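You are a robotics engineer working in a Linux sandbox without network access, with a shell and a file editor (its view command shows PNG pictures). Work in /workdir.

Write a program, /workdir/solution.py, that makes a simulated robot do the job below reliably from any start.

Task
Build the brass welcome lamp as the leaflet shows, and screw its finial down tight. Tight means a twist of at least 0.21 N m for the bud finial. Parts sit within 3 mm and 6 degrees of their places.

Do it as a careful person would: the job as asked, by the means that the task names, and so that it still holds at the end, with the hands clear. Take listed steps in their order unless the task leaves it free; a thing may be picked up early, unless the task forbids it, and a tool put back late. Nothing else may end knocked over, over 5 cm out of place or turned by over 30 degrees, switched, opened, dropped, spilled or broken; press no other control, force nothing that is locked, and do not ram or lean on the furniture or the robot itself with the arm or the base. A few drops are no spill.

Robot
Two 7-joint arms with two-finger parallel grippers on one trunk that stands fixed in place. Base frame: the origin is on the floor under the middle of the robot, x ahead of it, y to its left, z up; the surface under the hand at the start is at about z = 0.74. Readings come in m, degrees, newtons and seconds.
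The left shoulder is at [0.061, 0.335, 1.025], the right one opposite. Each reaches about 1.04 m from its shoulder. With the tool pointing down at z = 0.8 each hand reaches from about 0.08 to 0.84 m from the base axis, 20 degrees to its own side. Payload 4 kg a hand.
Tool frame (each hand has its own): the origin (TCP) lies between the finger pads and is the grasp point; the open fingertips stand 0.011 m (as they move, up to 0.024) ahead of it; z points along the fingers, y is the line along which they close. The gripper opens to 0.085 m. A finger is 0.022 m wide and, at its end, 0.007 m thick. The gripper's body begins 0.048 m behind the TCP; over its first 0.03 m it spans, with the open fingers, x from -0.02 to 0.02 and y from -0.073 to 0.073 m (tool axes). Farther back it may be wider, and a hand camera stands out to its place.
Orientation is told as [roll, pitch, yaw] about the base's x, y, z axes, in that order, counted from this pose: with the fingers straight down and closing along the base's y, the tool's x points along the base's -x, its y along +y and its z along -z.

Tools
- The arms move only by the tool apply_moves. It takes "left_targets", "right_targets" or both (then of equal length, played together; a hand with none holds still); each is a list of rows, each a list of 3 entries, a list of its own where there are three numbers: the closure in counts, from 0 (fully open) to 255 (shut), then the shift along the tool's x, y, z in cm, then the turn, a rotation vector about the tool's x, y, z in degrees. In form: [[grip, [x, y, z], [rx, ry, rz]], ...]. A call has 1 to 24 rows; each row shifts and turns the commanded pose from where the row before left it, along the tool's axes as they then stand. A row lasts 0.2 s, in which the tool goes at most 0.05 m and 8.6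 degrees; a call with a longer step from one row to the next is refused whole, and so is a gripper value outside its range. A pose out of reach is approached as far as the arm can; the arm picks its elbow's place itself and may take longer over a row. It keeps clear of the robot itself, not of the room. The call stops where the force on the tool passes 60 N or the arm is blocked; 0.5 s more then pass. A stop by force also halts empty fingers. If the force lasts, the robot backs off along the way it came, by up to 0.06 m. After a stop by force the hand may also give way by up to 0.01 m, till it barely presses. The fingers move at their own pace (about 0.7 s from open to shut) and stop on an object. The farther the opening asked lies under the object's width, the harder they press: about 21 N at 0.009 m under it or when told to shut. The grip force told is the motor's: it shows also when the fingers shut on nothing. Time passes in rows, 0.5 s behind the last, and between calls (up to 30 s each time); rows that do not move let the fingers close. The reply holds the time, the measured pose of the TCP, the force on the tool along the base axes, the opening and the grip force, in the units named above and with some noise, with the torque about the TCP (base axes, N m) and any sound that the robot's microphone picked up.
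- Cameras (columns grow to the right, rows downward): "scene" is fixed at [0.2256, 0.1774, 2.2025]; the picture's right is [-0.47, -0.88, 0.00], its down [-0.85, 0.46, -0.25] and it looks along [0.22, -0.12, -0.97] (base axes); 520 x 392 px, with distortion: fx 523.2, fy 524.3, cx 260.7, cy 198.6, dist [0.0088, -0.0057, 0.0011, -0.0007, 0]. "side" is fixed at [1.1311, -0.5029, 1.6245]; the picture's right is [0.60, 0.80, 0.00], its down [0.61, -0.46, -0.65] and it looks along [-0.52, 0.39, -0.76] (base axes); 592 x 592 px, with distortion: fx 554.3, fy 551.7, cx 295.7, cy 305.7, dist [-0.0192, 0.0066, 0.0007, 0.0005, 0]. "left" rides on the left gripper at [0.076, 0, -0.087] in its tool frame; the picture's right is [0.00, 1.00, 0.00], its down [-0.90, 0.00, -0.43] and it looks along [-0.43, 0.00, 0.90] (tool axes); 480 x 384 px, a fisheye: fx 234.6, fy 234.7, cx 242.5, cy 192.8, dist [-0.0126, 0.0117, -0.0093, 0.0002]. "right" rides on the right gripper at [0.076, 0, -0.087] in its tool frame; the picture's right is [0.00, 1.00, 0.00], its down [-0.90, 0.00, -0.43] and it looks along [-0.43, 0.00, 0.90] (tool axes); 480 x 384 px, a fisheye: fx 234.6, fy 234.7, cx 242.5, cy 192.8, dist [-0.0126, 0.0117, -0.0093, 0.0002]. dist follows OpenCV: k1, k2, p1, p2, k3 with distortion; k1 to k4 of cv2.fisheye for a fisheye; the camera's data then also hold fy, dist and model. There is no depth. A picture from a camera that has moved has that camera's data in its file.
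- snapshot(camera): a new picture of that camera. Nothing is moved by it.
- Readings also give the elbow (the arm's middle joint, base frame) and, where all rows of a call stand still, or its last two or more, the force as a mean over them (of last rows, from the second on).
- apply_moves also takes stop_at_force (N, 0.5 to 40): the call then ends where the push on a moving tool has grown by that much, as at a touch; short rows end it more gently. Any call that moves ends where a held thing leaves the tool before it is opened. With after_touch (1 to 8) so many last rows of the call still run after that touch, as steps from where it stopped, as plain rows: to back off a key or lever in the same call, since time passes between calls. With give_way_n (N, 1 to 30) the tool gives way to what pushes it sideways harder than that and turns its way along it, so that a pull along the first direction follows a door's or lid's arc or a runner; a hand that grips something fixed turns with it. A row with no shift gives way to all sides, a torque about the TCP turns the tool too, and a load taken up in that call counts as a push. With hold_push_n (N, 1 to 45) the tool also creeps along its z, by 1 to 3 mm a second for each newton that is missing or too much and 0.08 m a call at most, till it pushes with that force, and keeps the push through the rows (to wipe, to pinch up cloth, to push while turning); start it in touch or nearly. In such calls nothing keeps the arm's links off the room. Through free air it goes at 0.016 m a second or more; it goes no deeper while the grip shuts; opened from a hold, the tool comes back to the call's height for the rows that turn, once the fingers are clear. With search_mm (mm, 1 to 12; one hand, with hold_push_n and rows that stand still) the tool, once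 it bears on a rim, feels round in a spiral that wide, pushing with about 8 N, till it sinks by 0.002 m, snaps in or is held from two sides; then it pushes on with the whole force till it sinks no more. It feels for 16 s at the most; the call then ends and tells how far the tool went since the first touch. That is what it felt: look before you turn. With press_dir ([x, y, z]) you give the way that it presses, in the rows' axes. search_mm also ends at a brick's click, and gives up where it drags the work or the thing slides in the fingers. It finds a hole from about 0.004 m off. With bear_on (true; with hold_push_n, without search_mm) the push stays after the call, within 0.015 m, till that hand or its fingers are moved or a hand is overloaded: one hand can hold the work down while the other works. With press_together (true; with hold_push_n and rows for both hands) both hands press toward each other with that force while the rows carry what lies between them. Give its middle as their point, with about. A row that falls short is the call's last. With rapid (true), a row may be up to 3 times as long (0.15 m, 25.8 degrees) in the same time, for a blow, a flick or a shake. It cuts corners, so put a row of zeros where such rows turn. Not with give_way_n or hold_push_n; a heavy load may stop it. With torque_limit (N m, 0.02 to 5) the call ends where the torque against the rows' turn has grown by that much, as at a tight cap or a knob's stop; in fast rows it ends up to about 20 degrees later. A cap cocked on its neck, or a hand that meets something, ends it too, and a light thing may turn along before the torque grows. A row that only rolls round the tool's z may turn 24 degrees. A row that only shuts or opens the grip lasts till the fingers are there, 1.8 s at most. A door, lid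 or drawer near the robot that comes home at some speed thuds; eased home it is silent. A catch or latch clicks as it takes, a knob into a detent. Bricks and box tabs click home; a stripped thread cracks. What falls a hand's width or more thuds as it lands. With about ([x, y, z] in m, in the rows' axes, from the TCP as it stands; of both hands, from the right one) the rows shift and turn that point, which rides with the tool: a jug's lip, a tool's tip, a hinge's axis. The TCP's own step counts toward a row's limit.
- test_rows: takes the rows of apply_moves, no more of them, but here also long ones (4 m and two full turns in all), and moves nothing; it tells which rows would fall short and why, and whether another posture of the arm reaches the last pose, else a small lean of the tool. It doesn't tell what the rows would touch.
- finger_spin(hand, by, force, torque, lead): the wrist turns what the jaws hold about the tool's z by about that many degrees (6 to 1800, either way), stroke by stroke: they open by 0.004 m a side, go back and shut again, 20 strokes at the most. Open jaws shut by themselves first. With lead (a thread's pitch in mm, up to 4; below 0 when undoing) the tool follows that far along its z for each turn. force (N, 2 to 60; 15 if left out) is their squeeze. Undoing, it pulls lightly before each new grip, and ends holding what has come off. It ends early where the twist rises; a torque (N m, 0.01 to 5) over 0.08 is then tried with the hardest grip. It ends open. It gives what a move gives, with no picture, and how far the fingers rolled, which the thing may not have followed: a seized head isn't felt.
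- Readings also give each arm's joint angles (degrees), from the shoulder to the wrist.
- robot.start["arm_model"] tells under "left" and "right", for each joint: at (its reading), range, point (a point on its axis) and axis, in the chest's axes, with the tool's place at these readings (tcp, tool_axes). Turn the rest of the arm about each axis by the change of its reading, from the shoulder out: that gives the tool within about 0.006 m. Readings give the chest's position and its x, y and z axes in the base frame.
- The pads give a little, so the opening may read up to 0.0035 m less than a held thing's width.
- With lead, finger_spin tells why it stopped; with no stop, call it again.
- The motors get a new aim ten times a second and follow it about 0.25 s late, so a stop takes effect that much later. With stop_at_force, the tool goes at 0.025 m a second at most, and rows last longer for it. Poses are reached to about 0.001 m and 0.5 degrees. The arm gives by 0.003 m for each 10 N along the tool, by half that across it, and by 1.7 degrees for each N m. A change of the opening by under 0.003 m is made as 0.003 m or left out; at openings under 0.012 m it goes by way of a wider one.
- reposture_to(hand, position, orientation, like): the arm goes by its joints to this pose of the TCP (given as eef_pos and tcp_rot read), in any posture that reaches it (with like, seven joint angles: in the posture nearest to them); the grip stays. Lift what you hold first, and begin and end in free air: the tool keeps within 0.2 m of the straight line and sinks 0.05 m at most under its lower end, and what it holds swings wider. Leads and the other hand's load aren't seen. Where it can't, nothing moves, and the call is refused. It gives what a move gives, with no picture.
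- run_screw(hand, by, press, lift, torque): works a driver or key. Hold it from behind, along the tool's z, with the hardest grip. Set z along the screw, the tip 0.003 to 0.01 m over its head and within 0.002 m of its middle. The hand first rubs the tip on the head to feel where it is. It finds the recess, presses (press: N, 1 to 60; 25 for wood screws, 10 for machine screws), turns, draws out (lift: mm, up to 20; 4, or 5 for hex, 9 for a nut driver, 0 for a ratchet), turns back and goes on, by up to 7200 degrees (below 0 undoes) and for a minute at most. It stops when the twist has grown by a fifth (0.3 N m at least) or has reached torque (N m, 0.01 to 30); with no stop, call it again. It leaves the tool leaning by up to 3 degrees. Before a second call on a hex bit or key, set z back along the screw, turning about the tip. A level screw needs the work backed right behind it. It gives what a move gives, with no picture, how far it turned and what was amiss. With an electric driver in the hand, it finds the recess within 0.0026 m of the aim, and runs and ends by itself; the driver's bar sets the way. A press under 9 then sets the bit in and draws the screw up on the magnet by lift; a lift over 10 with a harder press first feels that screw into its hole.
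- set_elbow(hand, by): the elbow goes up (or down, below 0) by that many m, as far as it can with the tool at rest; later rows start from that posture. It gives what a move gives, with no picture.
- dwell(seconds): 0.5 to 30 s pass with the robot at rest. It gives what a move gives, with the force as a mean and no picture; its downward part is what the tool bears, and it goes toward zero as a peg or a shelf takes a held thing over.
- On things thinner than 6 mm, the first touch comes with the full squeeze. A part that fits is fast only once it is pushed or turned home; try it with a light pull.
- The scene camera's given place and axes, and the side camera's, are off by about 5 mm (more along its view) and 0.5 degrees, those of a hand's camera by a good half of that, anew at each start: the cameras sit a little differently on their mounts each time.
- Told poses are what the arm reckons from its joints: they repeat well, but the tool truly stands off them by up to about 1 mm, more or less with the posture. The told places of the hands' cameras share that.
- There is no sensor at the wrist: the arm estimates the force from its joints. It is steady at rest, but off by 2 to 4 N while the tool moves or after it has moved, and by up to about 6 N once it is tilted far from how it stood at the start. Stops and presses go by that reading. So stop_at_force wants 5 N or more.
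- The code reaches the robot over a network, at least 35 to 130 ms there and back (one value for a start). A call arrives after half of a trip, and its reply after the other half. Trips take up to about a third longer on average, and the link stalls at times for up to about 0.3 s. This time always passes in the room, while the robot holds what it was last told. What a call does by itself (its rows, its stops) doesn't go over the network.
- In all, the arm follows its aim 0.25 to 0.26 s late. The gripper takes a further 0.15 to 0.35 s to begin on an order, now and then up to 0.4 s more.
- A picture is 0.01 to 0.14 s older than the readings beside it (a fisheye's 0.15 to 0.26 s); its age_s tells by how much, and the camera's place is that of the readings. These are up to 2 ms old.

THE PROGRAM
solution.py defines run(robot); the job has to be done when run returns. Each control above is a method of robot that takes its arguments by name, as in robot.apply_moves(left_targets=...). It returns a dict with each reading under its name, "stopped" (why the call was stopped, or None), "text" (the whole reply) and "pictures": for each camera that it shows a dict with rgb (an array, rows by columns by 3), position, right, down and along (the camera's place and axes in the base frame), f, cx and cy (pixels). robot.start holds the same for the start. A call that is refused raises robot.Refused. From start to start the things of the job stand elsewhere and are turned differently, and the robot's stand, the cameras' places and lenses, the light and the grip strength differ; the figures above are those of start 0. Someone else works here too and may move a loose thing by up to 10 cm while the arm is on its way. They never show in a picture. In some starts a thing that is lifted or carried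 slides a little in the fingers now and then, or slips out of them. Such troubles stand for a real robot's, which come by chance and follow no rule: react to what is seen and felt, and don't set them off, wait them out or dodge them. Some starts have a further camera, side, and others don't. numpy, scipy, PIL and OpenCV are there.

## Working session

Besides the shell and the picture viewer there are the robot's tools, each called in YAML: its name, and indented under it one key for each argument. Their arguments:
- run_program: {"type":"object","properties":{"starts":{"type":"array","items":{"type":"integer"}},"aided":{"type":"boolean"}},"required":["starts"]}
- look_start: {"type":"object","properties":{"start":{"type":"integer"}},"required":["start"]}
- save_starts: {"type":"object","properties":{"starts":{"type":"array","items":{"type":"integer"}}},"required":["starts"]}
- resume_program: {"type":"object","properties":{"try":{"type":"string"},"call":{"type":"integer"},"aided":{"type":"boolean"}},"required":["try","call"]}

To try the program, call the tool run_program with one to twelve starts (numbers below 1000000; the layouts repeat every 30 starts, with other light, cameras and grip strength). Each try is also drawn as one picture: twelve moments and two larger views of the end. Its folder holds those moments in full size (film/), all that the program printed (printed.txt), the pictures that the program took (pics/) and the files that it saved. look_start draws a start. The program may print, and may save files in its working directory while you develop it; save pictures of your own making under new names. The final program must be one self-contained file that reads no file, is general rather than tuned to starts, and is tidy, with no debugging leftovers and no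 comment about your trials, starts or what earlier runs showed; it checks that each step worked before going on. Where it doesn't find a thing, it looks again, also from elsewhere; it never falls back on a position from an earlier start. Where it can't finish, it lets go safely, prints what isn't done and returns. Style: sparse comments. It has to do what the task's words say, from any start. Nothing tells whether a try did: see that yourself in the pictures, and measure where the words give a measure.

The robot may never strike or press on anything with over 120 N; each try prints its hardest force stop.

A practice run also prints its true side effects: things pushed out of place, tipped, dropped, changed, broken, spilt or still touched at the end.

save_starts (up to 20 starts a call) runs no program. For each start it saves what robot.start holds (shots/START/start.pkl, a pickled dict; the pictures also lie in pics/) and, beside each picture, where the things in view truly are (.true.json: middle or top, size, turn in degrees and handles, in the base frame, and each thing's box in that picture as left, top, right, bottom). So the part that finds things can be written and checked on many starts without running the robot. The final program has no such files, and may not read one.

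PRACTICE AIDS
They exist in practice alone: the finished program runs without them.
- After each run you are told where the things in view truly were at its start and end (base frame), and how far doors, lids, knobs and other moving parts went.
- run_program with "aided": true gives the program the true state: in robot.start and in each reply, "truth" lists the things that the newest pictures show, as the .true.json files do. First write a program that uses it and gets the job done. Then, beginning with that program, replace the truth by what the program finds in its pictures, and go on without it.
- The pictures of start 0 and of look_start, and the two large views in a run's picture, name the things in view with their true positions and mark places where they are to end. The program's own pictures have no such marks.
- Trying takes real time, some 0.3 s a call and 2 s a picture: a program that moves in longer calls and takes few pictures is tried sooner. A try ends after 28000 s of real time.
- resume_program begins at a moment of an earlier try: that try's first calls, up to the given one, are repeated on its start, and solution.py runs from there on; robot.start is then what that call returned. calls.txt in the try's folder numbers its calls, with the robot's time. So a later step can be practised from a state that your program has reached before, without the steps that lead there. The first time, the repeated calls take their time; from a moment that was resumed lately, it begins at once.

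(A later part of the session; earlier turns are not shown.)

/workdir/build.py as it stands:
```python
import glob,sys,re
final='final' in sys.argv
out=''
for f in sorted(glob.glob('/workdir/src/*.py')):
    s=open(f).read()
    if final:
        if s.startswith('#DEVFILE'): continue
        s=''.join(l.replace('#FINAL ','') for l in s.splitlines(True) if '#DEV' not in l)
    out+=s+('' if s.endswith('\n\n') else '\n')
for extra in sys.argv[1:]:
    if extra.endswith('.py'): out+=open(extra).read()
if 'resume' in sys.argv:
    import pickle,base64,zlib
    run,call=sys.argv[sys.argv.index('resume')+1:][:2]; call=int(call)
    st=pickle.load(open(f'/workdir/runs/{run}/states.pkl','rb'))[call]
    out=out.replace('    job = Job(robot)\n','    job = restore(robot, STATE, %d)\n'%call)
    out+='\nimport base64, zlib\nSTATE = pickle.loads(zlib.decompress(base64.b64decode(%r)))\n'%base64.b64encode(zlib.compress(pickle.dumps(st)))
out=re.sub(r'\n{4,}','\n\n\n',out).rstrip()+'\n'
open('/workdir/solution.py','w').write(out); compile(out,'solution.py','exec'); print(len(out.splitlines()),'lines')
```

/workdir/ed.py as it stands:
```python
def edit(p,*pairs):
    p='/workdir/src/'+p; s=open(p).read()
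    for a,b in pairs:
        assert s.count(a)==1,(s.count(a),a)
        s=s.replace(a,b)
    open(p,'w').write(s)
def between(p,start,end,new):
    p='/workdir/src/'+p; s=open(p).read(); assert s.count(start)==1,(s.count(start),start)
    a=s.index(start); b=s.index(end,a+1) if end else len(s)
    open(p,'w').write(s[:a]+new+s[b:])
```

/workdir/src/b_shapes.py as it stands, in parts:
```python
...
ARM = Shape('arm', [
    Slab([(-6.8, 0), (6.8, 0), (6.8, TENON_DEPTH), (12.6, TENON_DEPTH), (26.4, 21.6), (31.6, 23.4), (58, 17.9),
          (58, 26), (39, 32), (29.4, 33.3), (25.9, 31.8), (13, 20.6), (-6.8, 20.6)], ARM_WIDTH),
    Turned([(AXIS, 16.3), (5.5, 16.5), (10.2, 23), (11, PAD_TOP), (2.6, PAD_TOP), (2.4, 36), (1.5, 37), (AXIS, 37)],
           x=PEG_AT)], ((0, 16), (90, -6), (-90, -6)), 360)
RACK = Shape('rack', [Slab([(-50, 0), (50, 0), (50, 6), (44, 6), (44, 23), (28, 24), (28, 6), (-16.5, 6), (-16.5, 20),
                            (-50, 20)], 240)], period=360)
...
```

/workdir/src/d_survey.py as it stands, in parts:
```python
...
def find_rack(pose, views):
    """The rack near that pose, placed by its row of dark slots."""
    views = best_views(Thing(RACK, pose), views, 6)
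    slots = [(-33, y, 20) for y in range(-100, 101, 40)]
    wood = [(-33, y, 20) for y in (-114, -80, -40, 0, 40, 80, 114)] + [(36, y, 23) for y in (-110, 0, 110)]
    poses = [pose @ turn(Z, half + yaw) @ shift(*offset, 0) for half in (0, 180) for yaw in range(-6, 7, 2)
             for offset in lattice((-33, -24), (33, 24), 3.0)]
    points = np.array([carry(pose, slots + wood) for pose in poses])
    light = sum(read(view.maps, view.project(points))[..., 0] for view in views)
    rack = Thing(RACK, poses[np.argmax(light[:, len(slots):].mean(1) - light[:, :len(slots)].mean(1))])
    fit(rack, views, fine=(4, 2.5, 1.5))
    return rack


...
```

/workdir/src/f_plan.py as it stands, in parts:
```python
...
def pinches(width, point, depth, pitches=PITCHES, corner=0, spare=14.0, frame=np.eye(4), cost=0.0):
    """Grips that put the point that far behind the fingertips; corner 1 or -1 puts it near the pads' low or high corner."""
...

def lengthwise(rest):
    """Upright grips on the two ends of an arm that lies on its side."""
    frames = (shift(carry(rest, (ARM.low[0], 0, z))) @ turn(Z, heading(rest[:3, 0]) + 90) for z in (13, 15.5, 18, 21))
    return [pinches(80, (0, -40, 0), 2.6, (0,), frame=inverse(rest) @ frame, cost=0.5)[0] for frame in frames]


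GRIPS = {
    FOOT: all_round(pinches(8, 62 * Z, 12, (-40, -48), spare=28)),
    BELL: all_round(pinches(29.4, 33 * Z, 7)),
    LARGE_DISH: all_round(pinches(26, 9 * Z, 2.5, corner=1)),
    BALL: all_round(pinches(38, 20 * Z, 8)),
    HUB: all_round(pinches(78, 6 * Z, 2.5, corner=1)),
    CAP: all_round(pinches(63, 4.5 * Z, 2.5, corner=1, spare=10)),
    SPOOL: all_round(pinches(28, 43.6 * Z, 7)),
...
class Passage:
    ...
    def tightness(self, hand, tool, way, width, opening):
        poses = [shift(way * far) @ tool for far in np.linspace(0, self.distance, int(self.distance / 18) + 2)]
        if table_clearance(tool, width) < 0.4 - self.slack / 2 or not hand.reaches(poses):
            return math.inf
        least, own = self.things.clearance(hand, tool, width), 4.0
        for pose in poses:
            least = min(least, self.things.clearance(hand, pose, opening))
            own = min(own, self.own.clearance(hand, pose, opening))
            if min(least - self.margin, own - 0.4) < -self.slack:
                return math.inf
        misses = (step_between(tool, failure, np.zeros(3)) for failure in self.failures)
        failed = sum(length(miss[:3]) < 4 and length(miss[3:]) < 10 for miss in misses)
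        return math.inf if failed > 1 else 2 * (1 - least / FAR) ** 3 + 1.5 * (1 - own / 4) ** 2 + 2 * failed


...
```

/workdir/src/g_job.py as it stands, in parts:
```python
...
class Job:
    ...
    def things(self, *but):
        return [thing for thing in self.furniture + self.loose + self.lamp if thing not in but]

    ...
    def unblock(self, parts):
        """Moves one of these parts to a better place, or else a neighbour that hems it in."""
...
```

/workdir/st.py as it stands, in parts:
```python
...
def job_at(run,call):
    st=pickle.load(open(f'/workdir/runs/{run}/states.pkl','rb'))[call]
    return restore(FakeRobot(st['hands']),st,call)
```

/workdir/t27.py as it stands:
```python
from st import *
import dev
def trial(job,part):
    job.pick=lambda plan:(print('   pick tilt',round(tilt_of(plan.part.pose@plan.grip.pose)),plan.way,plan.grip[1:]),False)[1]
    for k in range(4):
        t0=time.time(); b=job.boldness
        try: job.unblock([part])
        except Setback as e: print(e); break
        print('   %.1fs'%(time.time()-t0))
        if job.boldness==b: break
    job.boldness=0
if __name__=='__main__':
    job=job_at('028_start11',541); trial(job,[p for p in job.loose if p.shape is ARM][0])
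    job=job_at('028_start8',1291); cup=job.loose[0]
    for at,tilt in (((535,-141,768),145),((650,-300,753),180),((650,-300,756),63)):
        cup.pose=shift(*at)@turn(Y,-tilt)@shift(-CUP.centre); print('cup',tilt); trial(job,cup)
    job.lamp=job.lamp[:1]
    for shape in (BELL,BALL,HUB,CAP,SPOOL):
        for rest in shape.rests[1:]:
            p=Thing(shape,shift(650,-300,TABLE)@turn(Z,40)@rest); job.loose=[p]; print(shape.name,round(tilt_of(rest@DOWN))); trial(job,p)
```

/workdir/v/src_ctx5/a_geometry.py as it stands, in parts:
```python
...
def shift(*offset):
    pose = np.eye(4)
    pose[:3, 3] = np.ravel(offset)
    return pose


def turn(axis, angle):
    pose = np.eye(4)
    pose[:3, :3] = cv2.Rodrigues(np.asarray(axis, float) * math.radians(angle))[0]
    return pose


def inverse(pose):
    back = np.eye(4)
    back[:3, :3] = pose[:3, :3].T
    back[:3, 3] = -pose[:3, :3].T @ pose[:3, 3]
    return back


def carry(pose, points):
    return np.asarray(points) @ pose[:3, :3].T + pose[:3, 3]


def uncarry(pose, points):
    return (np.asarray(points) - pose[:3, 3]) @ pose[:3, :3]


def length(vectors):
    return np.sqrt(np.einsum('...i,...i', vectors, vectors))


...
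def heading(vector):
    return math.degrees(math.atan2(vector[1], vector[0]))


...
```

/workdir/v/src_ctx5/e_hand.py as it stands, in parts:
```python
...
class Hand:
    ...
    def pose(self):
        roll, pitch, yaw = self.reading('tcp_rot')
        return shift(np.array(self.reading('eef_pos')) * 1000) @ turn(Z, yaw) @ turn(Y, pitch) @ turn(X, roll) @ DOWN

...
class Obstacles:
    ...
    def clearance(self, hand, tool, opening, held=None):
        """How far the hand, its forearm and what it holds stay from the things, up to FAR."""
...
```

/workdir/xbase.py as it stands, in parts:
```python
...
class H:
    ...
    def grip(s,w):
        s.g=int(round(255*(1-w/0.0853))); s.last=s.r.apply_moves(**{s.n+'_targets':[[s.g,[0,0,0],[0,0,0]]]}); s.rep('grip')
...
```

View /workdir/v/d.png

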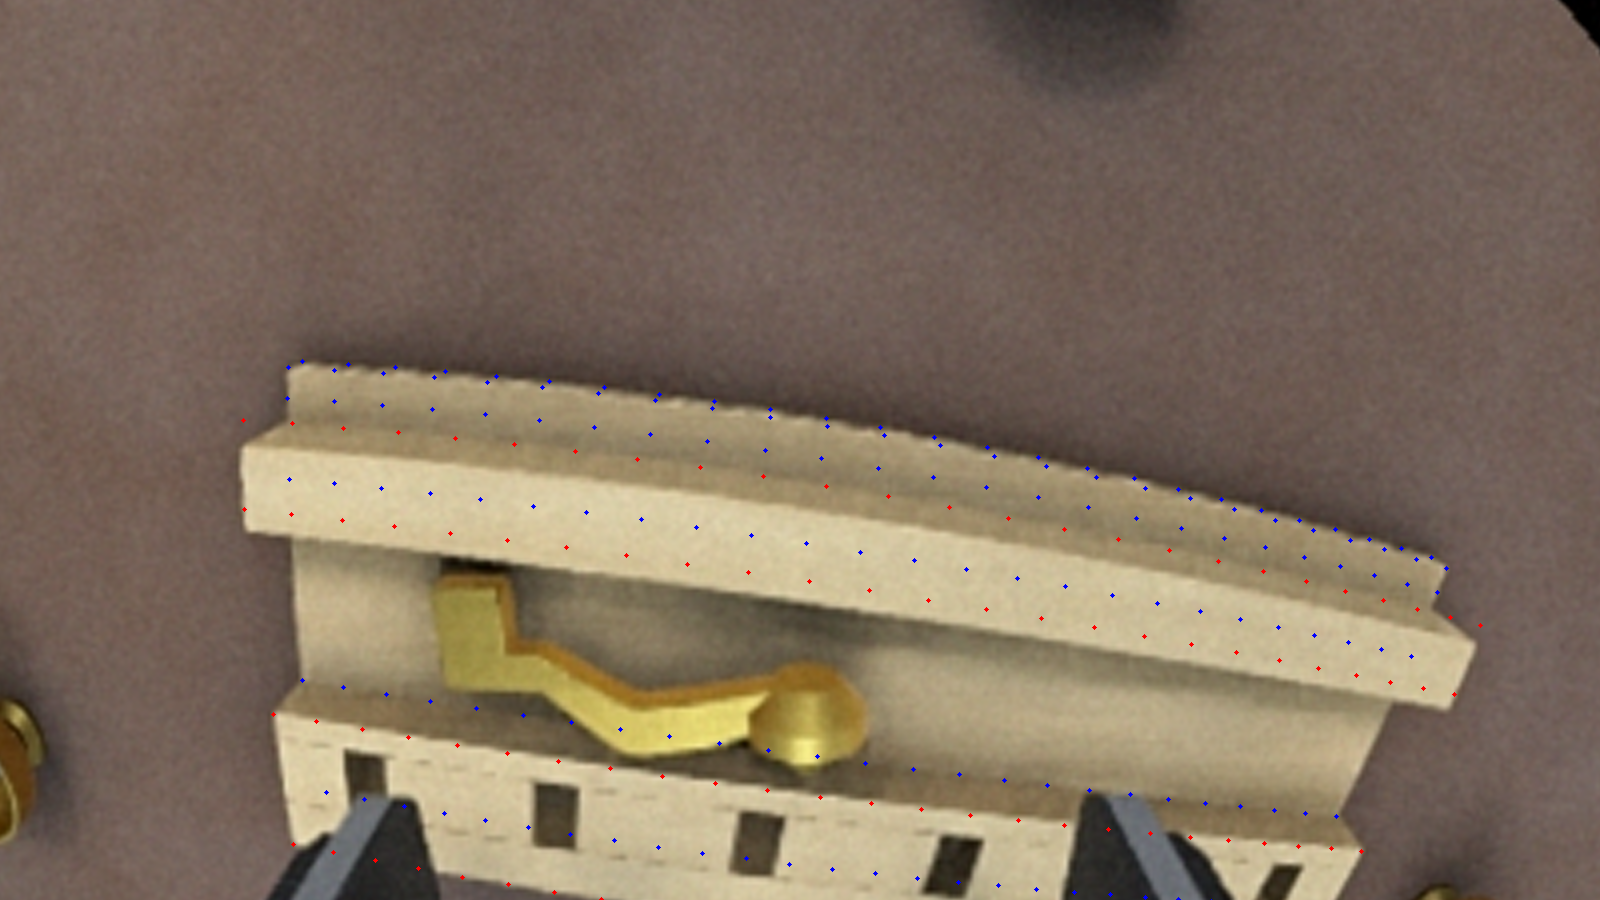

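```bash
cd /workdir && python3 - <<'E'
from ed import *
edit('b_shapes.py',("(44, 6), (44, 23), (28, 24), (28, 6)","(40, 6), (40, 24), (24, 24), (24, 6)"))
edit('d_survey.py',("[(36, y, 23) for y in","[(32, y, 24) for y in"))
between('f_plan.py','def lengthwise(rest):','GRIPS = {','''def lengthwise(rest):
    """Upright grips on the two ends of an arm that lies on its side."""
    grips = []
    for z, yaw in itertools.product(range(12, 23, 2), (-6, -3, 0, 3, 6)):
        end = shift(carry(rest, (ARM.low[0], 0, z))) @ turn(Z, heading(rest[:3, 0]) + 90)
        frame = inverse(rest) @ end @ shift(0, -40, 0) @ turn(Z, yaw)
        across, along, _ = uncarry(frame, ARM.skin).T
        along = along[np.abs(across) < 11]
        grips += pinches(80, (0, (along.min() + along.max()) / 2, 0), 2.6, (0,), frame=frame, cost=0.5 + abs(yaw) / 20)
    return grips


''')
E
cat > t32.py <<'E'
from t27 import *
job=job_at('030_start11',598); job.boldness=0
part=[p for p in job.loose if p.shape is ARM][0]
def pick(plan):
    tool=plan.part.pose@plan.grip.pose
    print('  pick',tool[:3,3],heading(tool[:3,1]),uncarry(plan.part.pose,tool[:3,3]),Obstacles(job.things(part)).clearance(plan.hand,tool,85.3),Obstacles([part]).clearance(plan.hand,tool,85.3),job.boldness); job.failures.append(tool)
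job.pick=pick
for k in range(8):
    t0=time.time()
    try: job.unblock([part])
    except Setback as e: print(e)
    print(time.time()-t0)
E
python3 t32.py; grep -n "def between" -A14 src/a_geometry.py; grep -n "class Gripper" -A24 src/c_vision.py
```

```text
SET ASIDE arm [ 539.5 -215.6  754.2] to [ 577.2 -479.4] right (80, 85.3, 0.8) can_take tilt 88 90
  pick [ 542.2 -214.9  760.4] -86.81747916563623 [33.5  6.3 15.9] 5.6113172828548485 1.6240568151915298 0
1.0134191513061523
SET ASIDE arm [ 539.5 -215.6  754.2] to [ 577.2 -479.4] right (80, 85.3, 0.8) can_take tilt 88 90
  pick [ 542.2 -214.9  760.4] -86.81747916563623 [33.5  6.3 15.9] 5.6113172828548485 1.6240568151915298 0
0.9985718727111816
BOLDER 0
0.8756775856018066
BOLDER 1.5
0.910407304763794
BOLDER 3.0
0.9486360549926758
SET ASIDE arm [ 539.5 -215.6  754.2] to [ 577.2 -479.4] right (80, 85.3, 0.65) can_take tilt 88 90
  pick [ 538.2 -215.6  760.6] -83.81924017376251 [33.7  6.3 20. ] -0.5435703313019999 2.1999747350255645 4.5
0.9648692607879639
SET ASIDE arm [ 539.5 -215.6  754.2] to [ 577.2 -479.4] right (80, 85.3, 0.65) can_take tilt 88 90
  pick [ 538.2 -215.6  760.6] -83.81924017376251 [33.7  6.3 20. ] -0.5435703313019999 2.1999747350255645 4.5
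0.9672050476074219
BOLDER 4.5
the arm lies where neither hand can take it
1.0408401489257812
92:def between(start, end, step=25.0, winding=0):
93-    """Poses on the straight way to the end; the turn is split into a tilt and a twist about the vertical."""
94-    axes, change = shift(-start[:3, 3]) @ start, end @ inverse(start)
95-    _, _, z, w = Rotation.from_matrix(change[:3, :3]).as_quat()
96-    twist = wrap(2 * math.degrees(math.atan2(z, w)))
97-    tilt = rotation_of(turn(Z, -twist) @ change)
98-    twist -= math.copysign(360, twist) * winding
99-    way = end[:3, 3] - start[:3, 3]
100-    count = math.ceil(max(length(way) / step, math.hypot(twist, length(tilt)) / min(8.0, step), 0.1))
101-    return [shift(start[:3, 3] + share * way) @ turn(Z, share * twist) @ turn(tilt, share) @ axes
102-            for share in np.arange(1, count + 1) / count]
11:class Gripper:
12-    """The hand as boxes in the tool frame, each with the room that it should be given."""
13-
14-    def __init__(self, opening):
15-        tip, side = tip_depth(opening), opening / 2
16-        paired = [((-11, side, tip - 38), (11, side + 7.5, tip), 0),
17-                  ((-9, side + 3, tip - 38), (9, side + 14, tip - 5), 0),
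18-                  ((-18, side + 2, tip - 52), (18, side + 17, tip - 33), 1),
19-                  ((-18, 8, -70), (18, side * 0.3 + 62, tip - 44), 1)]
20-        boxes = paired + [((a, -e, c), (d, -b, f), room) for (a, b, c), (d, e, f), room in paired]
21-        boxes += [((-20, -45, -100), (20, 45, -48), 2), ((-38, -38, -170), (38, 38, -80), 2),
22-                  ((-54, -16, -118), (-30, 16, -82), 2), ((-46, -46, -330), (46, 46, -140), 6),
23-                  ((38, -46, -172), (82, 46, -138), 5), ((38, -16, -140), (99, 16, -92), 3),
24-                  ((64, -16, -100), (92, 16, -82), 3)]
25-        self.lows, self.highs, self.room = (np.array(column, float) for column in zip(*boxes))
26-        self.corners = np.array([list(itertools.product(*zip(*box))) for box in zip(self.lows, self.highs)])
27-        self.centre, self.radius = np.array([0, 0, -150.0]), 200.0
28-
29-    def distance(self, points):
30-        return box_distance(points[..., None, :], self.lows, self.highs).min(-1)
31-
32-    @functools.cached_property
33-    def skin(self):
34-        points = np.concatenate([lattice(low, high, 7.0) for low, high in zip(self.lows, self.highs)])
35-        return points[self.distance(points) > -0.5]
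```

```bash
cd /workdir && python3 - <<'E'
from ed import *
edit('f_plan.py',("length(miss[:3]) < 4 and length(miss[3:]) < 10","length(miss[:3]) < 2.5 and length(miss[3:]) < 5"))
E
python3 build.py resume 028_start11 541
```

```text
2072 lines
```

resume_program:
  try: "028_start11"
  call: 541

```text
start 11: the program ran to its end; ended at 2011 s after 749 calls; force stops 0; side effects: none; picture: runs/031_start11/film.png
truly, at the start (base frame, m): lamp foot middle [0.645, 0.048, 0.858], turned 73.0 degrees; bell sleeve middle [0.459, 0.172, 0.758], turned -127.0 degrees; large drip dish middle [0.68, 0.23, 0.749], turned -90.0 degrees; ball sleeve middle [0.702, 0.343, 0.76], turned -136.0 degrees; arm hub middle [0.519, 0.456, 0.752], turned -81.0 degrees; lamp arm middle [0.541, -0.215, 0.754], turned -80.0 degrees; oil cup middle [0.488, -0.039, 0.753], turned -178.0 degrees; lamp arm middle [0.67, -0.43, 0.75], turned 75.0 degrees; oil cup middle [0.749, -0.076, 0.753], turned -142.0 degrees; lamp arm middle [0.635, -0.068, 0.75], turned -3.0 degrees; oil cup middle [0.489, -0.441, 0.753], turned -101.0 degrees; lamp arm middle [0.677, -0.158, 0.75], turned 110.0 degrees; oil cup middle [0.769, 0.071, 0.753], turned -34.0 degrees; lamp arm middle [0.447, -0.232, 0.75], turned 113.0 degrees; oil cup middle [0.77, -0.35, 0.753], turned -119.0 degrees; lamp arm middle [0.457, -0.093, 0.75], turned 170.0 degrees
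truly, at the end (base frame, m): lamp foot middle [0.54, 0.053, 0.858], turned 66.0 degrees; bell sleeve middle [0.54, 0.052, 0.785], turned -108.0 degrees; large drip dish middle [0.54, 0.052, 0.812], turned -105.0 degrees; ball sleeve middle [0.54, 0.052, 0.841], turned -170.0 degrees; arm hub middle [0.539, 0.053, 0.873], turned -148.0 degrees; lamp arm middle [0.489, 0.022, 0.883], turned -148.0 degrees; oil cup middle [0.615, 0.099, 0.906], turned 18.0 degrees; lamp arm middle [0.59, 0.084, 0.883], turned 31.0 degrees; oil cup middle [0.465, 0.006, 0.906], turned -110.0 degrees; lamp arm middle [0.488, 0.081, 0.883], turned 151.0 degrees; oil cup middle [0.542, -0.036, 0.906], turned -24.0 degrees; lamp arm middle [0.541, -0.006, 0.883], turned -88.0 degrees; oil cup middle [0.537, 0.141, 0.906], turned -59.0 degrees; lamp arm middle [0.592, 0.025, 0.883], turned -28.0 degrees; oil cup middle [0.462, 0.096, 0.906], turned -129.0 degrees; lamp arm middle [0.538, 0.112, 0.883], turned 91.0 degrees
```

```bash
cd /workdir && python3 rep.py 031; grep -v '^ \.' runs/031_start11/log.txt | cut -c1-180 | head -40
```

```text
031_start11 placed 11 cpu 52 clock 1277 MB 272 | survey11 aside:arm 
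   [598] arm: SETBACK the fingers did not shut on the arm survey11 aside:arm HANDOVER TIGHT True -0.6
STEP survey call 542 cpu 1 clock 1 MB 179
survey [('oil cup', 487, -38, 753, 1.12, 0), ('oil cup', 489, -441, 753, 1.1, 0), ('oil cup', 767, 72, 753, 1.08, 0), ('oil cup', 768, -350, 753, 1.08, 0), ('oil cup', 693, -270, 7
STEP arm call 598 cpu 18 clock 71 MB 256
SET ASIDE arm [ 539.4 -215.6  754.7] to [ 577.2 -479.4] right (80, 85.3, 0.8) can_take tilt 90 90
fit 0 confirm arm score 0.83 at [ 553.1 -179.9  752.2] moved [ 1.   0.1  1.4  2.6 -0.2 -1.3] doubt [0.58, 0.4, 1.08]
fit 1 confirm arm score 0.82 at [ 552.8 -179.8  751.4] moved [-0.3  0.1 -0.8 -1.2  0.3  0.5] doubt [0.38, 0.29, 0.58]
SETBACK the fingers did not shut on the arm
STEP survey call 613 cpu 19 clock 95 MB 256
survey [('oil cup', 489, -441, 753, 1.12, 0), ('oil cup', 487, -39, 753, 1.12, 0), ('oil cup', 768, 71, 753, 1.08, 0), ('oil cup', 694, -270, 753, 1.08, 0), ('oil cup', 768, -350, 
STEP arm call 672 cpu 37 clock 168 MB 272
SET ASIDE arm [ 541.8 -209.2  754.5] to [ 576.3 -479.4] right (80, 85.3, 0.8) can_take tilt 89 90
fit 2 confirm arm score 0.85 at [ 555.4 -174.   751.8] moved [ 0.3 -0.2  0.9  1.4 -0.9 -0.6] doubt [0.58, 0.39, 1.08]
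fit 3 confirm arm score 0.83 at [ 555.2 -173.8  751.1] moved [-0.2  0.2 -0.6 -1.4  0.5  0.6] doubt [0.39, 0.28, 0.59]
fit 4 check_hold arm score 0.80 at [ 16.9 -33.6  10.5] moved [ 2.6  0.5  0.7 -0.6  0.1  2.3] doubt [0.66, 0.42, 0.86]
fit 5 check_hold arm score 0.55 at [ 15.1 -33.8  10.3] moved [ 0.8  0.4  0.4 -0.1  0.3  0.4] doubt [0.24, 0.39, 0.23]
SLID 0.251698169574593 [ 0.7 -0.4 -0.1 -0.5 -0.2  1.9]
fit 6 check_hold arm score 0.81 at [ 16.9 -33.6  10.5] moved [ 0.1  0.  -0.   0.1  0.   0.1] doubt [0.2, 0.31, 0.22]
fit 7 check_hold arm score 0.84 at [ 17.1 -33.6  10.8] moved [ 0.2  0.   0.3  0.2 -1.5  0.3] doubt [0.65, 0.41, 0.83]
fit 8 check_hold arm score 0.83 at [ 17.1 -33.6  10.6] moved [ 0.1  0.   0.1  0.  -0.4  0.2] doubt [0.2, 0.31, 0.22]
fit 9 check_hold arm score 0.84 at [ 17.1 -33.6  10.7] moved [ 0.   0.   0.1  0.1 -0.3  0.1] doubt [0.2, 0.31, 0.22]
fit 10 put_down arm score 0.68 at [ 629.  -465.2  744.7] moved [ 1.2 -0.3  0.3  0.9  0.9 -0.6] doubt [0.46, 0.56, 0.72]
STEP arm call 703 cpu 39 clock 211 MB 272
HAND OVER [ 610.2 -498.1  748. ] right (array([ 580., -240.,  850.]), Grip(pose=array([[-1. ,  0. ,  0.3, 56.6],
       [ 0. ,  1. ,  0. ,  0. ],
       [-0.3,  0. , -1. , 45.7],
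       [ 0. ,  0. ,  0. ,  1. ]]), width=22, opening=32, cost=0.5846280991735537))
fit 11 confirm arm score 0.72 at [ 628.9 -465.5  744.9] moved [-0.1 -0.3  0.1 -0.4 -0.5  0.3] doubt [0.19, 0.36, 0.66]
fit 12 confirm arm score 0.73 at [ 628.7 -465.4  744.9] moved [-0.2  0.1 -0.  -0.9 -1.   0.5] doubt [0.14, 0.25, 0.59]
fit 13 check_hold arm score 0.74 at [  3.3 -10.5  21.2] moved [-0.4  0.4  0.1  0.2  1.6 -0.4] doubt [0.42, 0.25, 1.42]
fit 14 check_hold arm score 0.73 at [  3.5 -10.5  20.9] moved [-0.2  0.3 -0.2  0.1 -0.1 -0.2] doubt [0.27, 0.19, 0.26]
fit 15 check_hold arm score 0.73 at [  3.4 -10.5  20.9] moved [-0.1  0.   0.   0.1  0.1 -0.1] doubt [0.27, 0.19, 0.26]
fit 16 check_hold arm score 0.71 at [  3.5 -10.3  20.9] moved [ 0.1  0.2 -0.  -0.6 -0.2  0. ] doubt [0.42, 0.26, 1.51]
fit 17 check_hold arm score 0.74 at [  3.5 -10.5  20.8] moved [ 0.1 -0.1 -0.1  0.1 -0.2  0.1] doubt [0.24, 0.19, 0.26]
fit 18 check_hold arm score 0.74 at [  3.6 -10.6  20.7] moved [ 0.1 -0.1 -0.1  0.  -0.1  0.1] doubt [0.23, 0.19, 0.26]
fit 19 confirm arm score 0.76 at [ 581.8 -239.1  850.9] moved [ 1.2  1.   0.6 -0.  -0.2 -0.2] doubt [1.06, 0.77, 0.99]
fit 20 confirm arm score 0.76 at [ 582.5 -238.6  851.4] moved [0.7 0.5 0.4 0.2 0.  0.1] doubt [0.93, 0.61, 0.81]
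fit 21 check_hold arm score 0.76 at [65.9 -0.3 30.9] moved [-0.7 -0.4  2.1  0.8 -0.9 -0.2] doubt [0.49, 0.28, 1.37]
fit 22 check_hold arm score 0.70 at [66.6 -0.  28.7] moved [ 0.1 -0.1 -0.1  0.1  0.2 -0.1] doubt [0.29, 0.22, 0.26]
fit 23 check_hold arm score 0.71 at [66.6 -0.1 28.7] moved [ 0.  -0.  -0.   0.1  0.  -0. ] doubt [0.29, 0.22, 0.26]
fit 24 check_hold arm score 0.77 at [66.   0.  29.5] moved [-0.7  0.1  0.9 -0.   0.2  0.2] doubt [0.51, 0.3, 1.37]
```

```bash
cd /workdir && grep -B5 -A3 'SETBACK the fingers' runs/031_start11/log.txt | cut -c1-170; grep -A4 '^fit 3 ' runs/031_start11/log.txt | cut -c1-170; grep -E 'PLACED|RESEAT|TIGHT' runs/031_start11/log.txt | cut -c1-120; cat t19.py t17.py
```

```text
 .609 r appl 4 {'stop_at_force': 6} t874 [ 542.5 -214.9  762.1] F [-0.5 -0.6  0.5] w85.3 M [-0.11, 0.04, 0.09]   
 .610 r appl 1  t875 [ 542.6 -215.   762.2] F [-0.5 -0.7  0.6] w85.3 M [-0.1, 0.04, 0.1]   
fit 1 confirm arm score 0.82 at [ 552.8 -179.8  751.4] moved [-0.3  0.1 -0.8 -1.2  0.3  0.5] doubt [0.38, 0.29, 0.58]
 .612 r appl 1  t876 [ 541.9 -214.7  761.2] F [-0.4  0.  -0.5] w85.3 M [-0.05, 0.08, 0.16]   
 .613 r appl 1  t877 [ 544.7 -217.6  770.4] F [-3.3 -6.1 15.5] w63.7 M [0.67, -0.12, 0.27]   
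SETBACK the fingers did not shut on the arm
STEP survey call 613 cpu 19 clock 95 MB 256
 .614 r appl 1  t879 [ 544.9 -217.3  769.7] F [-0.8 -1.1 -1.3] w85.3 M [0.15, 0.05, 0.01]   
 .615 r appl 5  t881 [ 539.5 -210.6  812.3] F [-0.8  0.4 -1.3] w85.3 M [-0.28, -0.01, 0.13]   
fit 3 confirm arm score 0.83 at [ 555.2 -173.8  751.1] moved [-0.2  0.2 -0.6 -1.4  0.5  0.6] doubt [0.39, 0.28, 0.59]
 .689 r appl 1  t989 [ 542.4 -208.3  760.7] F [ 0.4 -1.6  0.4] w85.3 M [0.13, 0.1, 0.28]   
 .690 r appl 1  t990 [ 542.4 -208.5  761.2] F [-1.7 -2.4  1.7] w81.7 M [0.18, -0.09, 0.32]   
 .691 r appl 8  t993 [ 541.9 -209.4  819.9] F [ 0.5 -0.8 -0.7] w81.4 M [0.01, 0.03, -0.07]   
 .692 r appl 1  t994 [ 541.8 -209.5  819.4] F [ 0.6 -0.7 -0.8] w81.4 M [0.0, 0.04, -0.07]   
PLACED arm [ 0.8  0.7 -0.2  0.3 -0.4 -0.3]
PLACED hub cap [-0.4 -0.1  0.  -0.6  0.2  0. ]
PLACED spool sleeve [-0.1 -1.6  0.1  0.5  0.1 -0. ]
PLACED small dish [ 0.5 -0.  -0.3  0.1 -0.1 -0.1]
PLACED finial [-0.1 -0.2 -0.4  0.3  0.2 -0. ]
TIGHT True -0.6554943414134868
PLACED oil cup [ 0.8  0.   0.1 -0.2  0.2  0. ]
PLACED oil cup [ 0.4 -0.3 -0.2  0.1  0.1  0. ]
PLACED oil cup [ 0.3  0.1  0.1 -0.3  0.1  0. ]
PLACED oil cup [ 0.3 -0.4  0.2  0.2  0.   0. ]
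PLACED oil cup [ 1.   1.1  0.3 -0.3  0.4 -0. ]
PLACED oil cup [ 0.6 -0.1  0.3 -0.3  0.  -0. ]
import re,sys,glob,numpy as np,collections
J=collections.defaultdict(list); H=collections.defaultdict(list)
for f in sorted(glob.glob(f'/workdir/runs/{sys.argv[1]}*/log.txt')):
    L=open(f).read().split('\n'); step=None
    pos=lambda l: np.array(re.search(r' t\d+ \[([^\]]*)\]',l).group(1).split(),float)
    for i,l in enumerate(L[:-2]):
        if l.startswith('STEP'): step=l.split(' call')[0][5:]
        if l.startswith('seated') and L[i+1].startswith(' .') and 'appl 1 ' in L[i+1] and 'stop_at' not in L[i+1]:
            J[step].append(np.hypot(*(pos(L[i+1])-pos(L[i-1]))[:2])); H[step].append(float(re.findall(r'-?\d+\.\d*',l)[-1]))
for k,v in J.items(): print('%-13s n%2d jump mean %.1f max %.1f   height mean %.1f sd %.1f max %.1f'%(k,len(v),np.mean(v),max(v),np.mean(H[k]),np.std(H[k]),max(H[k])))
from dump import *
for run in sys.argv[1:]:
    D,C,V=load_dump(run); F=D['fits']
    d=[k for k,f in enumerate(F) if f['shape']=='small dish' and f['tag']=='add'][-1]
    hub=[f for f in F if f['shape']=='hub' and not f['local']][-1]
    print(run,'dish vs hub',wrap(heading(F[d]['pose'][:3,0])-heading(hub['pose'][:3,0])-30,60))
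    for k,f in enumerate(F):
        if k>d and (f['shape']=='finial' and f['tag'] in('add','tighten') or f['tag']=='add' and k>len(F)-12):
            t=Thing(SMALL_DISH,F[d]['pose'],np.array([3,3,3,2,2,20.])); views=[V[n] for n in f['views']]
            s=fit(t,views,[Thing(FINIAL,above(F[d]['pose'],19.7))],fine=(6,4,2.5,1.5,1.5))
            print(k,f['tag'],f['shape'],round(s,2),step_between(F[d]['pose'],t.pose,SMALL_DISH.centre))
```

View /workdir/runs/031_start11/film.png

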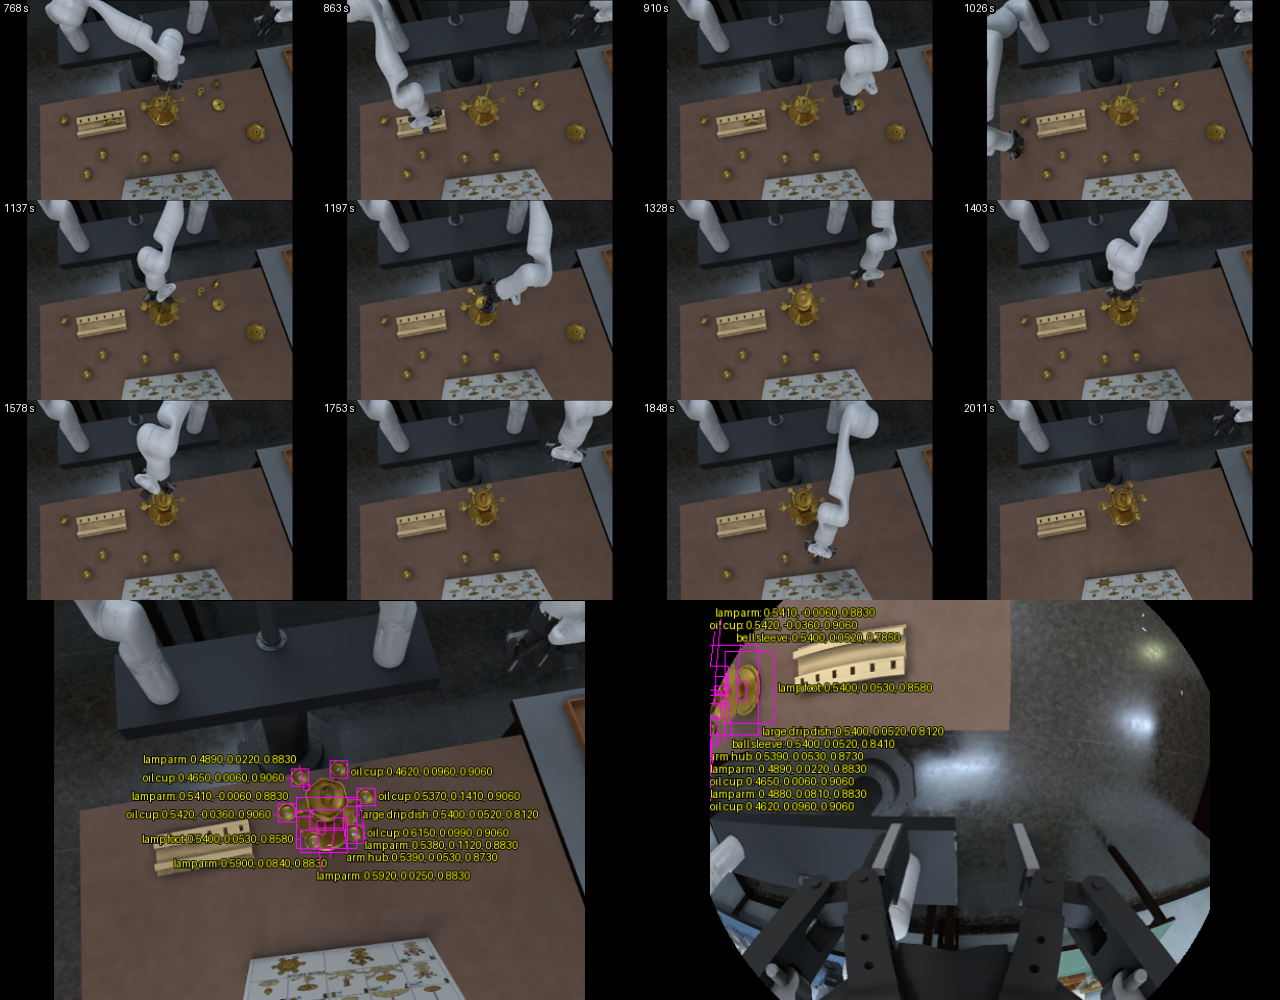

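```bash
cd /workdir && cp -r src v/src_ctx7 && sed -n 75,310p src/c_vision.py
```

```text
        self.size = np.array(np.shape(picture['rgb'])[1::-1])
        self.table_hue, self.saturation = 0.0, 1.0

    def balance(self, pictures):
        """Learns the hues of the table and of brass from pictures that show both."""
        hues = []
        for rgb in pictures:
            hue, red = colour_maps(rgb)
            hues.append(hue[(red > 0.03) & (rgb.mean(-1) > 50)])
        hues = np.concatenate(hues)
        self.table_hue = np.median(hues)
        hues = hues - self.table_hue
        self.saturation = np.median(hues[hues > 0.65 * np.percentile(hues, 99.5)]) / BRASS_HUE


class View:
    """A fisheye picture with the tool's pose, the fingers and what they held when it was taken."""

    def __init__(self, rgb, camera, tool, fingers, held=None):
        self.rgb, self.camera, self.tool, self.fingers, self.held = rgb, camera, tool, fingers, held

    def colours(self):
        hue, red = colour_maps(self.rgb)
        return (hue - self.camera.table_hue) / self.camera.saturation, red / self.camera.saturation

    def maps(self):
        """Brightness, yellowness, and how much each pixel looks like brass."""
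        rgb = cv2.GaussianBlur(self.rgb.astype(np.float32), (0, 0), 0.55)
        brass = np.clip((self.colours[0] - 0.04) / 0.075, 0, 1)
        return np.dstack([rgb.mean(-1), rgb @ np.float32([-0.36, 1.5, -1.14]), brass]).astype(np.float32)

    @property
    def eye(self):
        return carry(self.tool, self.camera.pose[:3, 3])

    def in_tool_frame(self):
        view = copy.copy(self)
        view.maps, view.tool, view.held = self.maps, np.eye(4), None
        return view

    def project(self, points):
        camera = self.camera
        local = uncarry(self.tool @ camera.pose, points)
        aside = np.hypot(local[..., 0], local[..., 1]) + 1e-9
        angle = np.arctan2(aside, local[..., 2])
        bent = angle * np.polyval(camera.distortion, angle * angle)
        return local[..., :2] * (bent / aside)[..., None] * camera.focal + camera.middle

    def sees(self, points, margin=2.0):
        pixels = self.project(points)
        shown = ((pixels >= 3) & (pixels <= self.camera.size - 4)).all(-1)
        shown &= length(pixels - self.camera.middle) < 1.02 * self.camera.focal[0]
        eye = self.camera.pose[:3, 3]
        if self.fingers:
            shown[shown] = ~self.fingers.hides(uncarry(self.tool, points[shown]), eye, margin)
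        if self.held:
            local = uncarry(self.tool, points[shown])
            shown[shown] = ~self.held.pierced(local, unit(eye - local), -margin)
        return shown


def read(image, pixels, smooth=cv2.INTER_LINEAR):
    return cv2.remap(image, pixels.astype(np.float32), None, smooth, borderMode=cv2.BORDER_REPLICATE)


# ---------------------------------------------------------------- fitting shapes to edges

RESTING = np.array([20, 20, 0.4, 0.2, 0.2, 30])
LYING = np.array([20, 20, 0.8, 6, 6, 30])
LOOSE = np.array([20, 20, 8, 15, 15, 30.0])


class Thing:
    """A shape at a pose; spread is how far off its shift and turn may be, firm a way along which it is known."""

    def __init__(self, shape, pose, spread=RESTING, firm=np.zeros(3)):
        self.shape, self.pose, self.spread, self.firm = shape, pose, spread, firm

    @property
    def centre(self):
        return carry(self.pose, self.shape.centre)

    @property
    def stiffness(self):
        """How firmly a fit holds on to the present pose; a round thing never spins."""
        spin = self.pose[:3, 2] * (self.shape.period == 0)
        return np.diag(self.spread ** -2.0) + block_diag(np.outer(self.firm, self.firm), 100 * np.outer(spin, spin))

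    def distance(self, points):
        return self.shape.distance(uncarry(self.pose, points))

    def pierced(self, starts, ways, depth):
        """Which rays get at least that deep into the thing."""
        middle = np.einsum('ni,ni->n', self.centre - starts, ways)
        miss = length(starts + ways * middle[:, None] - self.centre)
        half = np.sqrt(np.maximum((self.shape.radius + 1) ** 2 - miss ** 2, 0))
        at, end = np.maximum(middle - half, 0), middle + half
        hit, going = np.zeros(len(starts), bool), np.flatnonzero(end > at)
        starts, ways = uncarry(self.pose, starts), ways @ self.pose[:3, :3]
        while len(going):
            steps = at[going, None] + 1.1 * np.arange(6)
            gap = self.shape.distance(starts[going, None] + ways[going, None] * steps[..., None])
            hit[going] = gap.min(1) < -depth
            at[going] = steps[:, -1] + np.maximum(gap[:, -1] * 0.8, 1.1)
            going = going[~hit[going] & (at[going] < end[going])]
        return hit


class Edges:
    """The edges of a thing that one view should show, and where the picture has them."""

    def __init__(self, thing, view, others=(), creases=True, keep=None, most=260):
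        self.thing, self.view = thing, view
        shape = thing.shape
        ways = unit(uncarry(thing.pose, view.eye) - shape.points)
        front = np.einsum('nki,ni->nk', shape.faces, ways) > 0
        contour = front[:, 0] != front[:, 1]
        chosen = contour | (creases & shape.sharp & front.all(1))
        if keep is not None:
            chosen &= keep(shape.points)
        index = np.flatnonzero(chosen)
        span = length(np.cross(shape.along[index], ways[index]))
        index = index[span > 0.3 * length(shape.along[index])]
        index = index[view.sees(carry(thing.pose, shape.points[index]), 1.5)]
        stride = len(index) // (2 * most) + 1
        index = index[::stride]
        points = carry(thing.pose, shape.points[index])
        ways = unit(view.eye - points)
        across = unit(np.cross(shape.along[index] @ thing.pose[:3, :3].T, ways))
        outward = shape.faces[index].sum(1) @ thing.pose[:3, :3].T
        across *= np.where(np.einsum('ni,ni->n', across, outward) < 0, -1, 1)[:, None]
        shown = ~thing.pierced(points + 1.5 * ways + 0.15 * unit(outward), ways, 0.2)
        for other in others:
            if other is not thing:
                shown &= ~other.pierced(points + 3 * ways, ways, -0.6)
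        self.index, points, ways, across = index[shown], points[shown], ways[shown], across[shown]
        self.across = across @ thing.pose[:3, :3]
        self.outer = (contour & shape.brass)[self.index] & ~thing.pierced(points + 1.2 * across, -ways, 0.0)
        for other in others:
            if not creases and other is not thing and other.shape in KIT:
                self.outer &= ~other.pierced(points + 1.2 * across, -ways, 0.0)
        pixels = length(np.cross(shape.along[self.index] @ thing.pose[:3, :3].T, ways)) * stride
        self.span = np.minimum(pixels * view.camera.focal[0] / length(view.eye - points), 4.0)

    def measure(self, reach, by_colour=False):
        """Sets the offset in pixels of each edge, its weight, and the pixels per mm across it."""
        pose, view = self.thing.pose, self.view
        self.points = carry(pose, self.thing.shape.points[self.index])
        across = self.across @ pose[:3, :3].T
        self.pixels = view.project(self.points)
        tangent = unit(view.project(self.points + 0.1 * self.thing.shape.along[self.index] @ pose[:3, :3].T)
                       - self.pixels)
        self.normal = np.stack([tangent[:, 1], -tangent[:, 0]], 1)
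        gain = np.einsum('ni,ni->n', view.project(self.points + 0.1 * across) - self.pixels, self.normal) / 0.1
        self.normal *= np.sign(gain)[:, None]
        self.gain = across * np.abs(gain)[:, None]
        self.offset, found = find_edges(view.maps, self.pixels, self.normal, reach, self.outer, by_colour)
        self.weight = self.span * found * (self.outer if by_colour else np.where(self.outer, 1.0, 0.6))

    def slopes(self, pivot):
        return np.hstack([self.gain, np.cross(self.points - pivot, self.gain) * math.radians(1)])

    def robust_weight(self, offset, scale):
        """Weights that ignore stray matches; a whole view is never trusted beyond about 0.3 pixels."""
        weight = self.weight * np.maximum(1 - (offset / scale) ** 2, 0) ** 2
        return weight * 25 / (25 + self.span.sum())


def find_edges(maps, pixels, normals, reach, outer, by_colour):
    if not len(pixels):
        return np.zeros(0), np.zeros(0)
    steps = np.arange(-math.ceil(2 * reach) - 2, math.ceil(2 * reach) + 3) * 0.5
    profile = read(maps, pixels[:, None] + normals[:, None] * steps[:, None], cv2.INTER_CUBIC)
    slope, steps = profile[:, 2:] - profile[:, :-2], steps[1:-1]
    if by_colour:
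        response = np.maximum(-slope[..., 2], 0) * 40
    else:
        response = np.hypot(slope[..., 0], slope[..., 1])
        response *= np.where(outer[:, None] & (slope[..., 2] > 0.08), 0.3, 1)
    inner = response[:, 1:-1]
    peak = (inner >= response[:, :-2]) & (inner > response[:, 2:])
    best = (np.sqrt(inner) * peak * np.exp(-0.5 * (steps[1:-1] / reach) ** 2)).argmax(1)
    rows = np.arange(len(pixels))
    before, top, after = (response[rows, best + k] for k in range(3))
    offset = steps[best + 1] + 0.25 * (before - after) / np.minimum(before - 2 * top + after, -1e-6)
    found = peak[rows, best] * np.clip((top - 2.5) / 6, 0, 1)
    return np.where(found > 0, offset, 0), found


def align(thing, edges, reach, prior, by_colour=False):
    """One robust least squares step of the thing's pose toward the edges found."""
    for part in edges:
        part.measure(reach, by_colour)
    pivot = thing.centre
    slopes = [part.slopes(pivot) for part in edges]
    pull = step_between(thing.pose, prior, thing.shape.centre)
    step, stiffness = np.zeros(6), thing.stiffness
    for scale in np.array([2.0, 1.3, 0.9, 0.7]) * reach:
        matrix, vector = stiffness, stiffness @ pull
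        for part, slope in zip(edges, slopes):
            weight = part.robust_weight(part.offset - slope @ step, max(scale, 1.0))
            matrix, vector = matrix + (slope.T * weight) @ slope, vector + (slope.T * weight) @ part.offset
        step = np.linalg.solve(matrix, vector)
    thing.pose = nudged(thing.pose, step, pivot)
    thing.doubt = np.sqrt(np.diag(np.linalg.inv(matrix)))  #DEV


def agreement(edges, tolerance, by_colour=False):
    """The share of the expected edges that the pictures show in the right place."""
    hits = expected = 0.0
    for part in edges:
        part.measure(2 * tolerance, by_colour)
        hits += part.weight @ np.exp(-0.5 * (part.offset / tolerance) ** 2)
        expected += part.span @ (part.outer if by_colour else np.where(part.outer, 1.0, 0.6))
    return hits / (expected + 10)


def fit(thing, views, others=(), coarse=(), fine=(2.5, 1.5, 1.5), keep=None):
    """Moves the thing onto its edges, first by colour alone, and tells how well they agree."""
    prior = thing.pose
    for reaches, by_colour in ((coarse, True), (fine, False)):
        for count, reach in enumerate(reaches):
            if count % 2 == 0:
                edges = [Edges(thing, view, others, not by_colour, keep) for view in views]
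            align(thing, edges, reach, prior, by_colour)
    return agreement(edges, 0.8, not fine)
```

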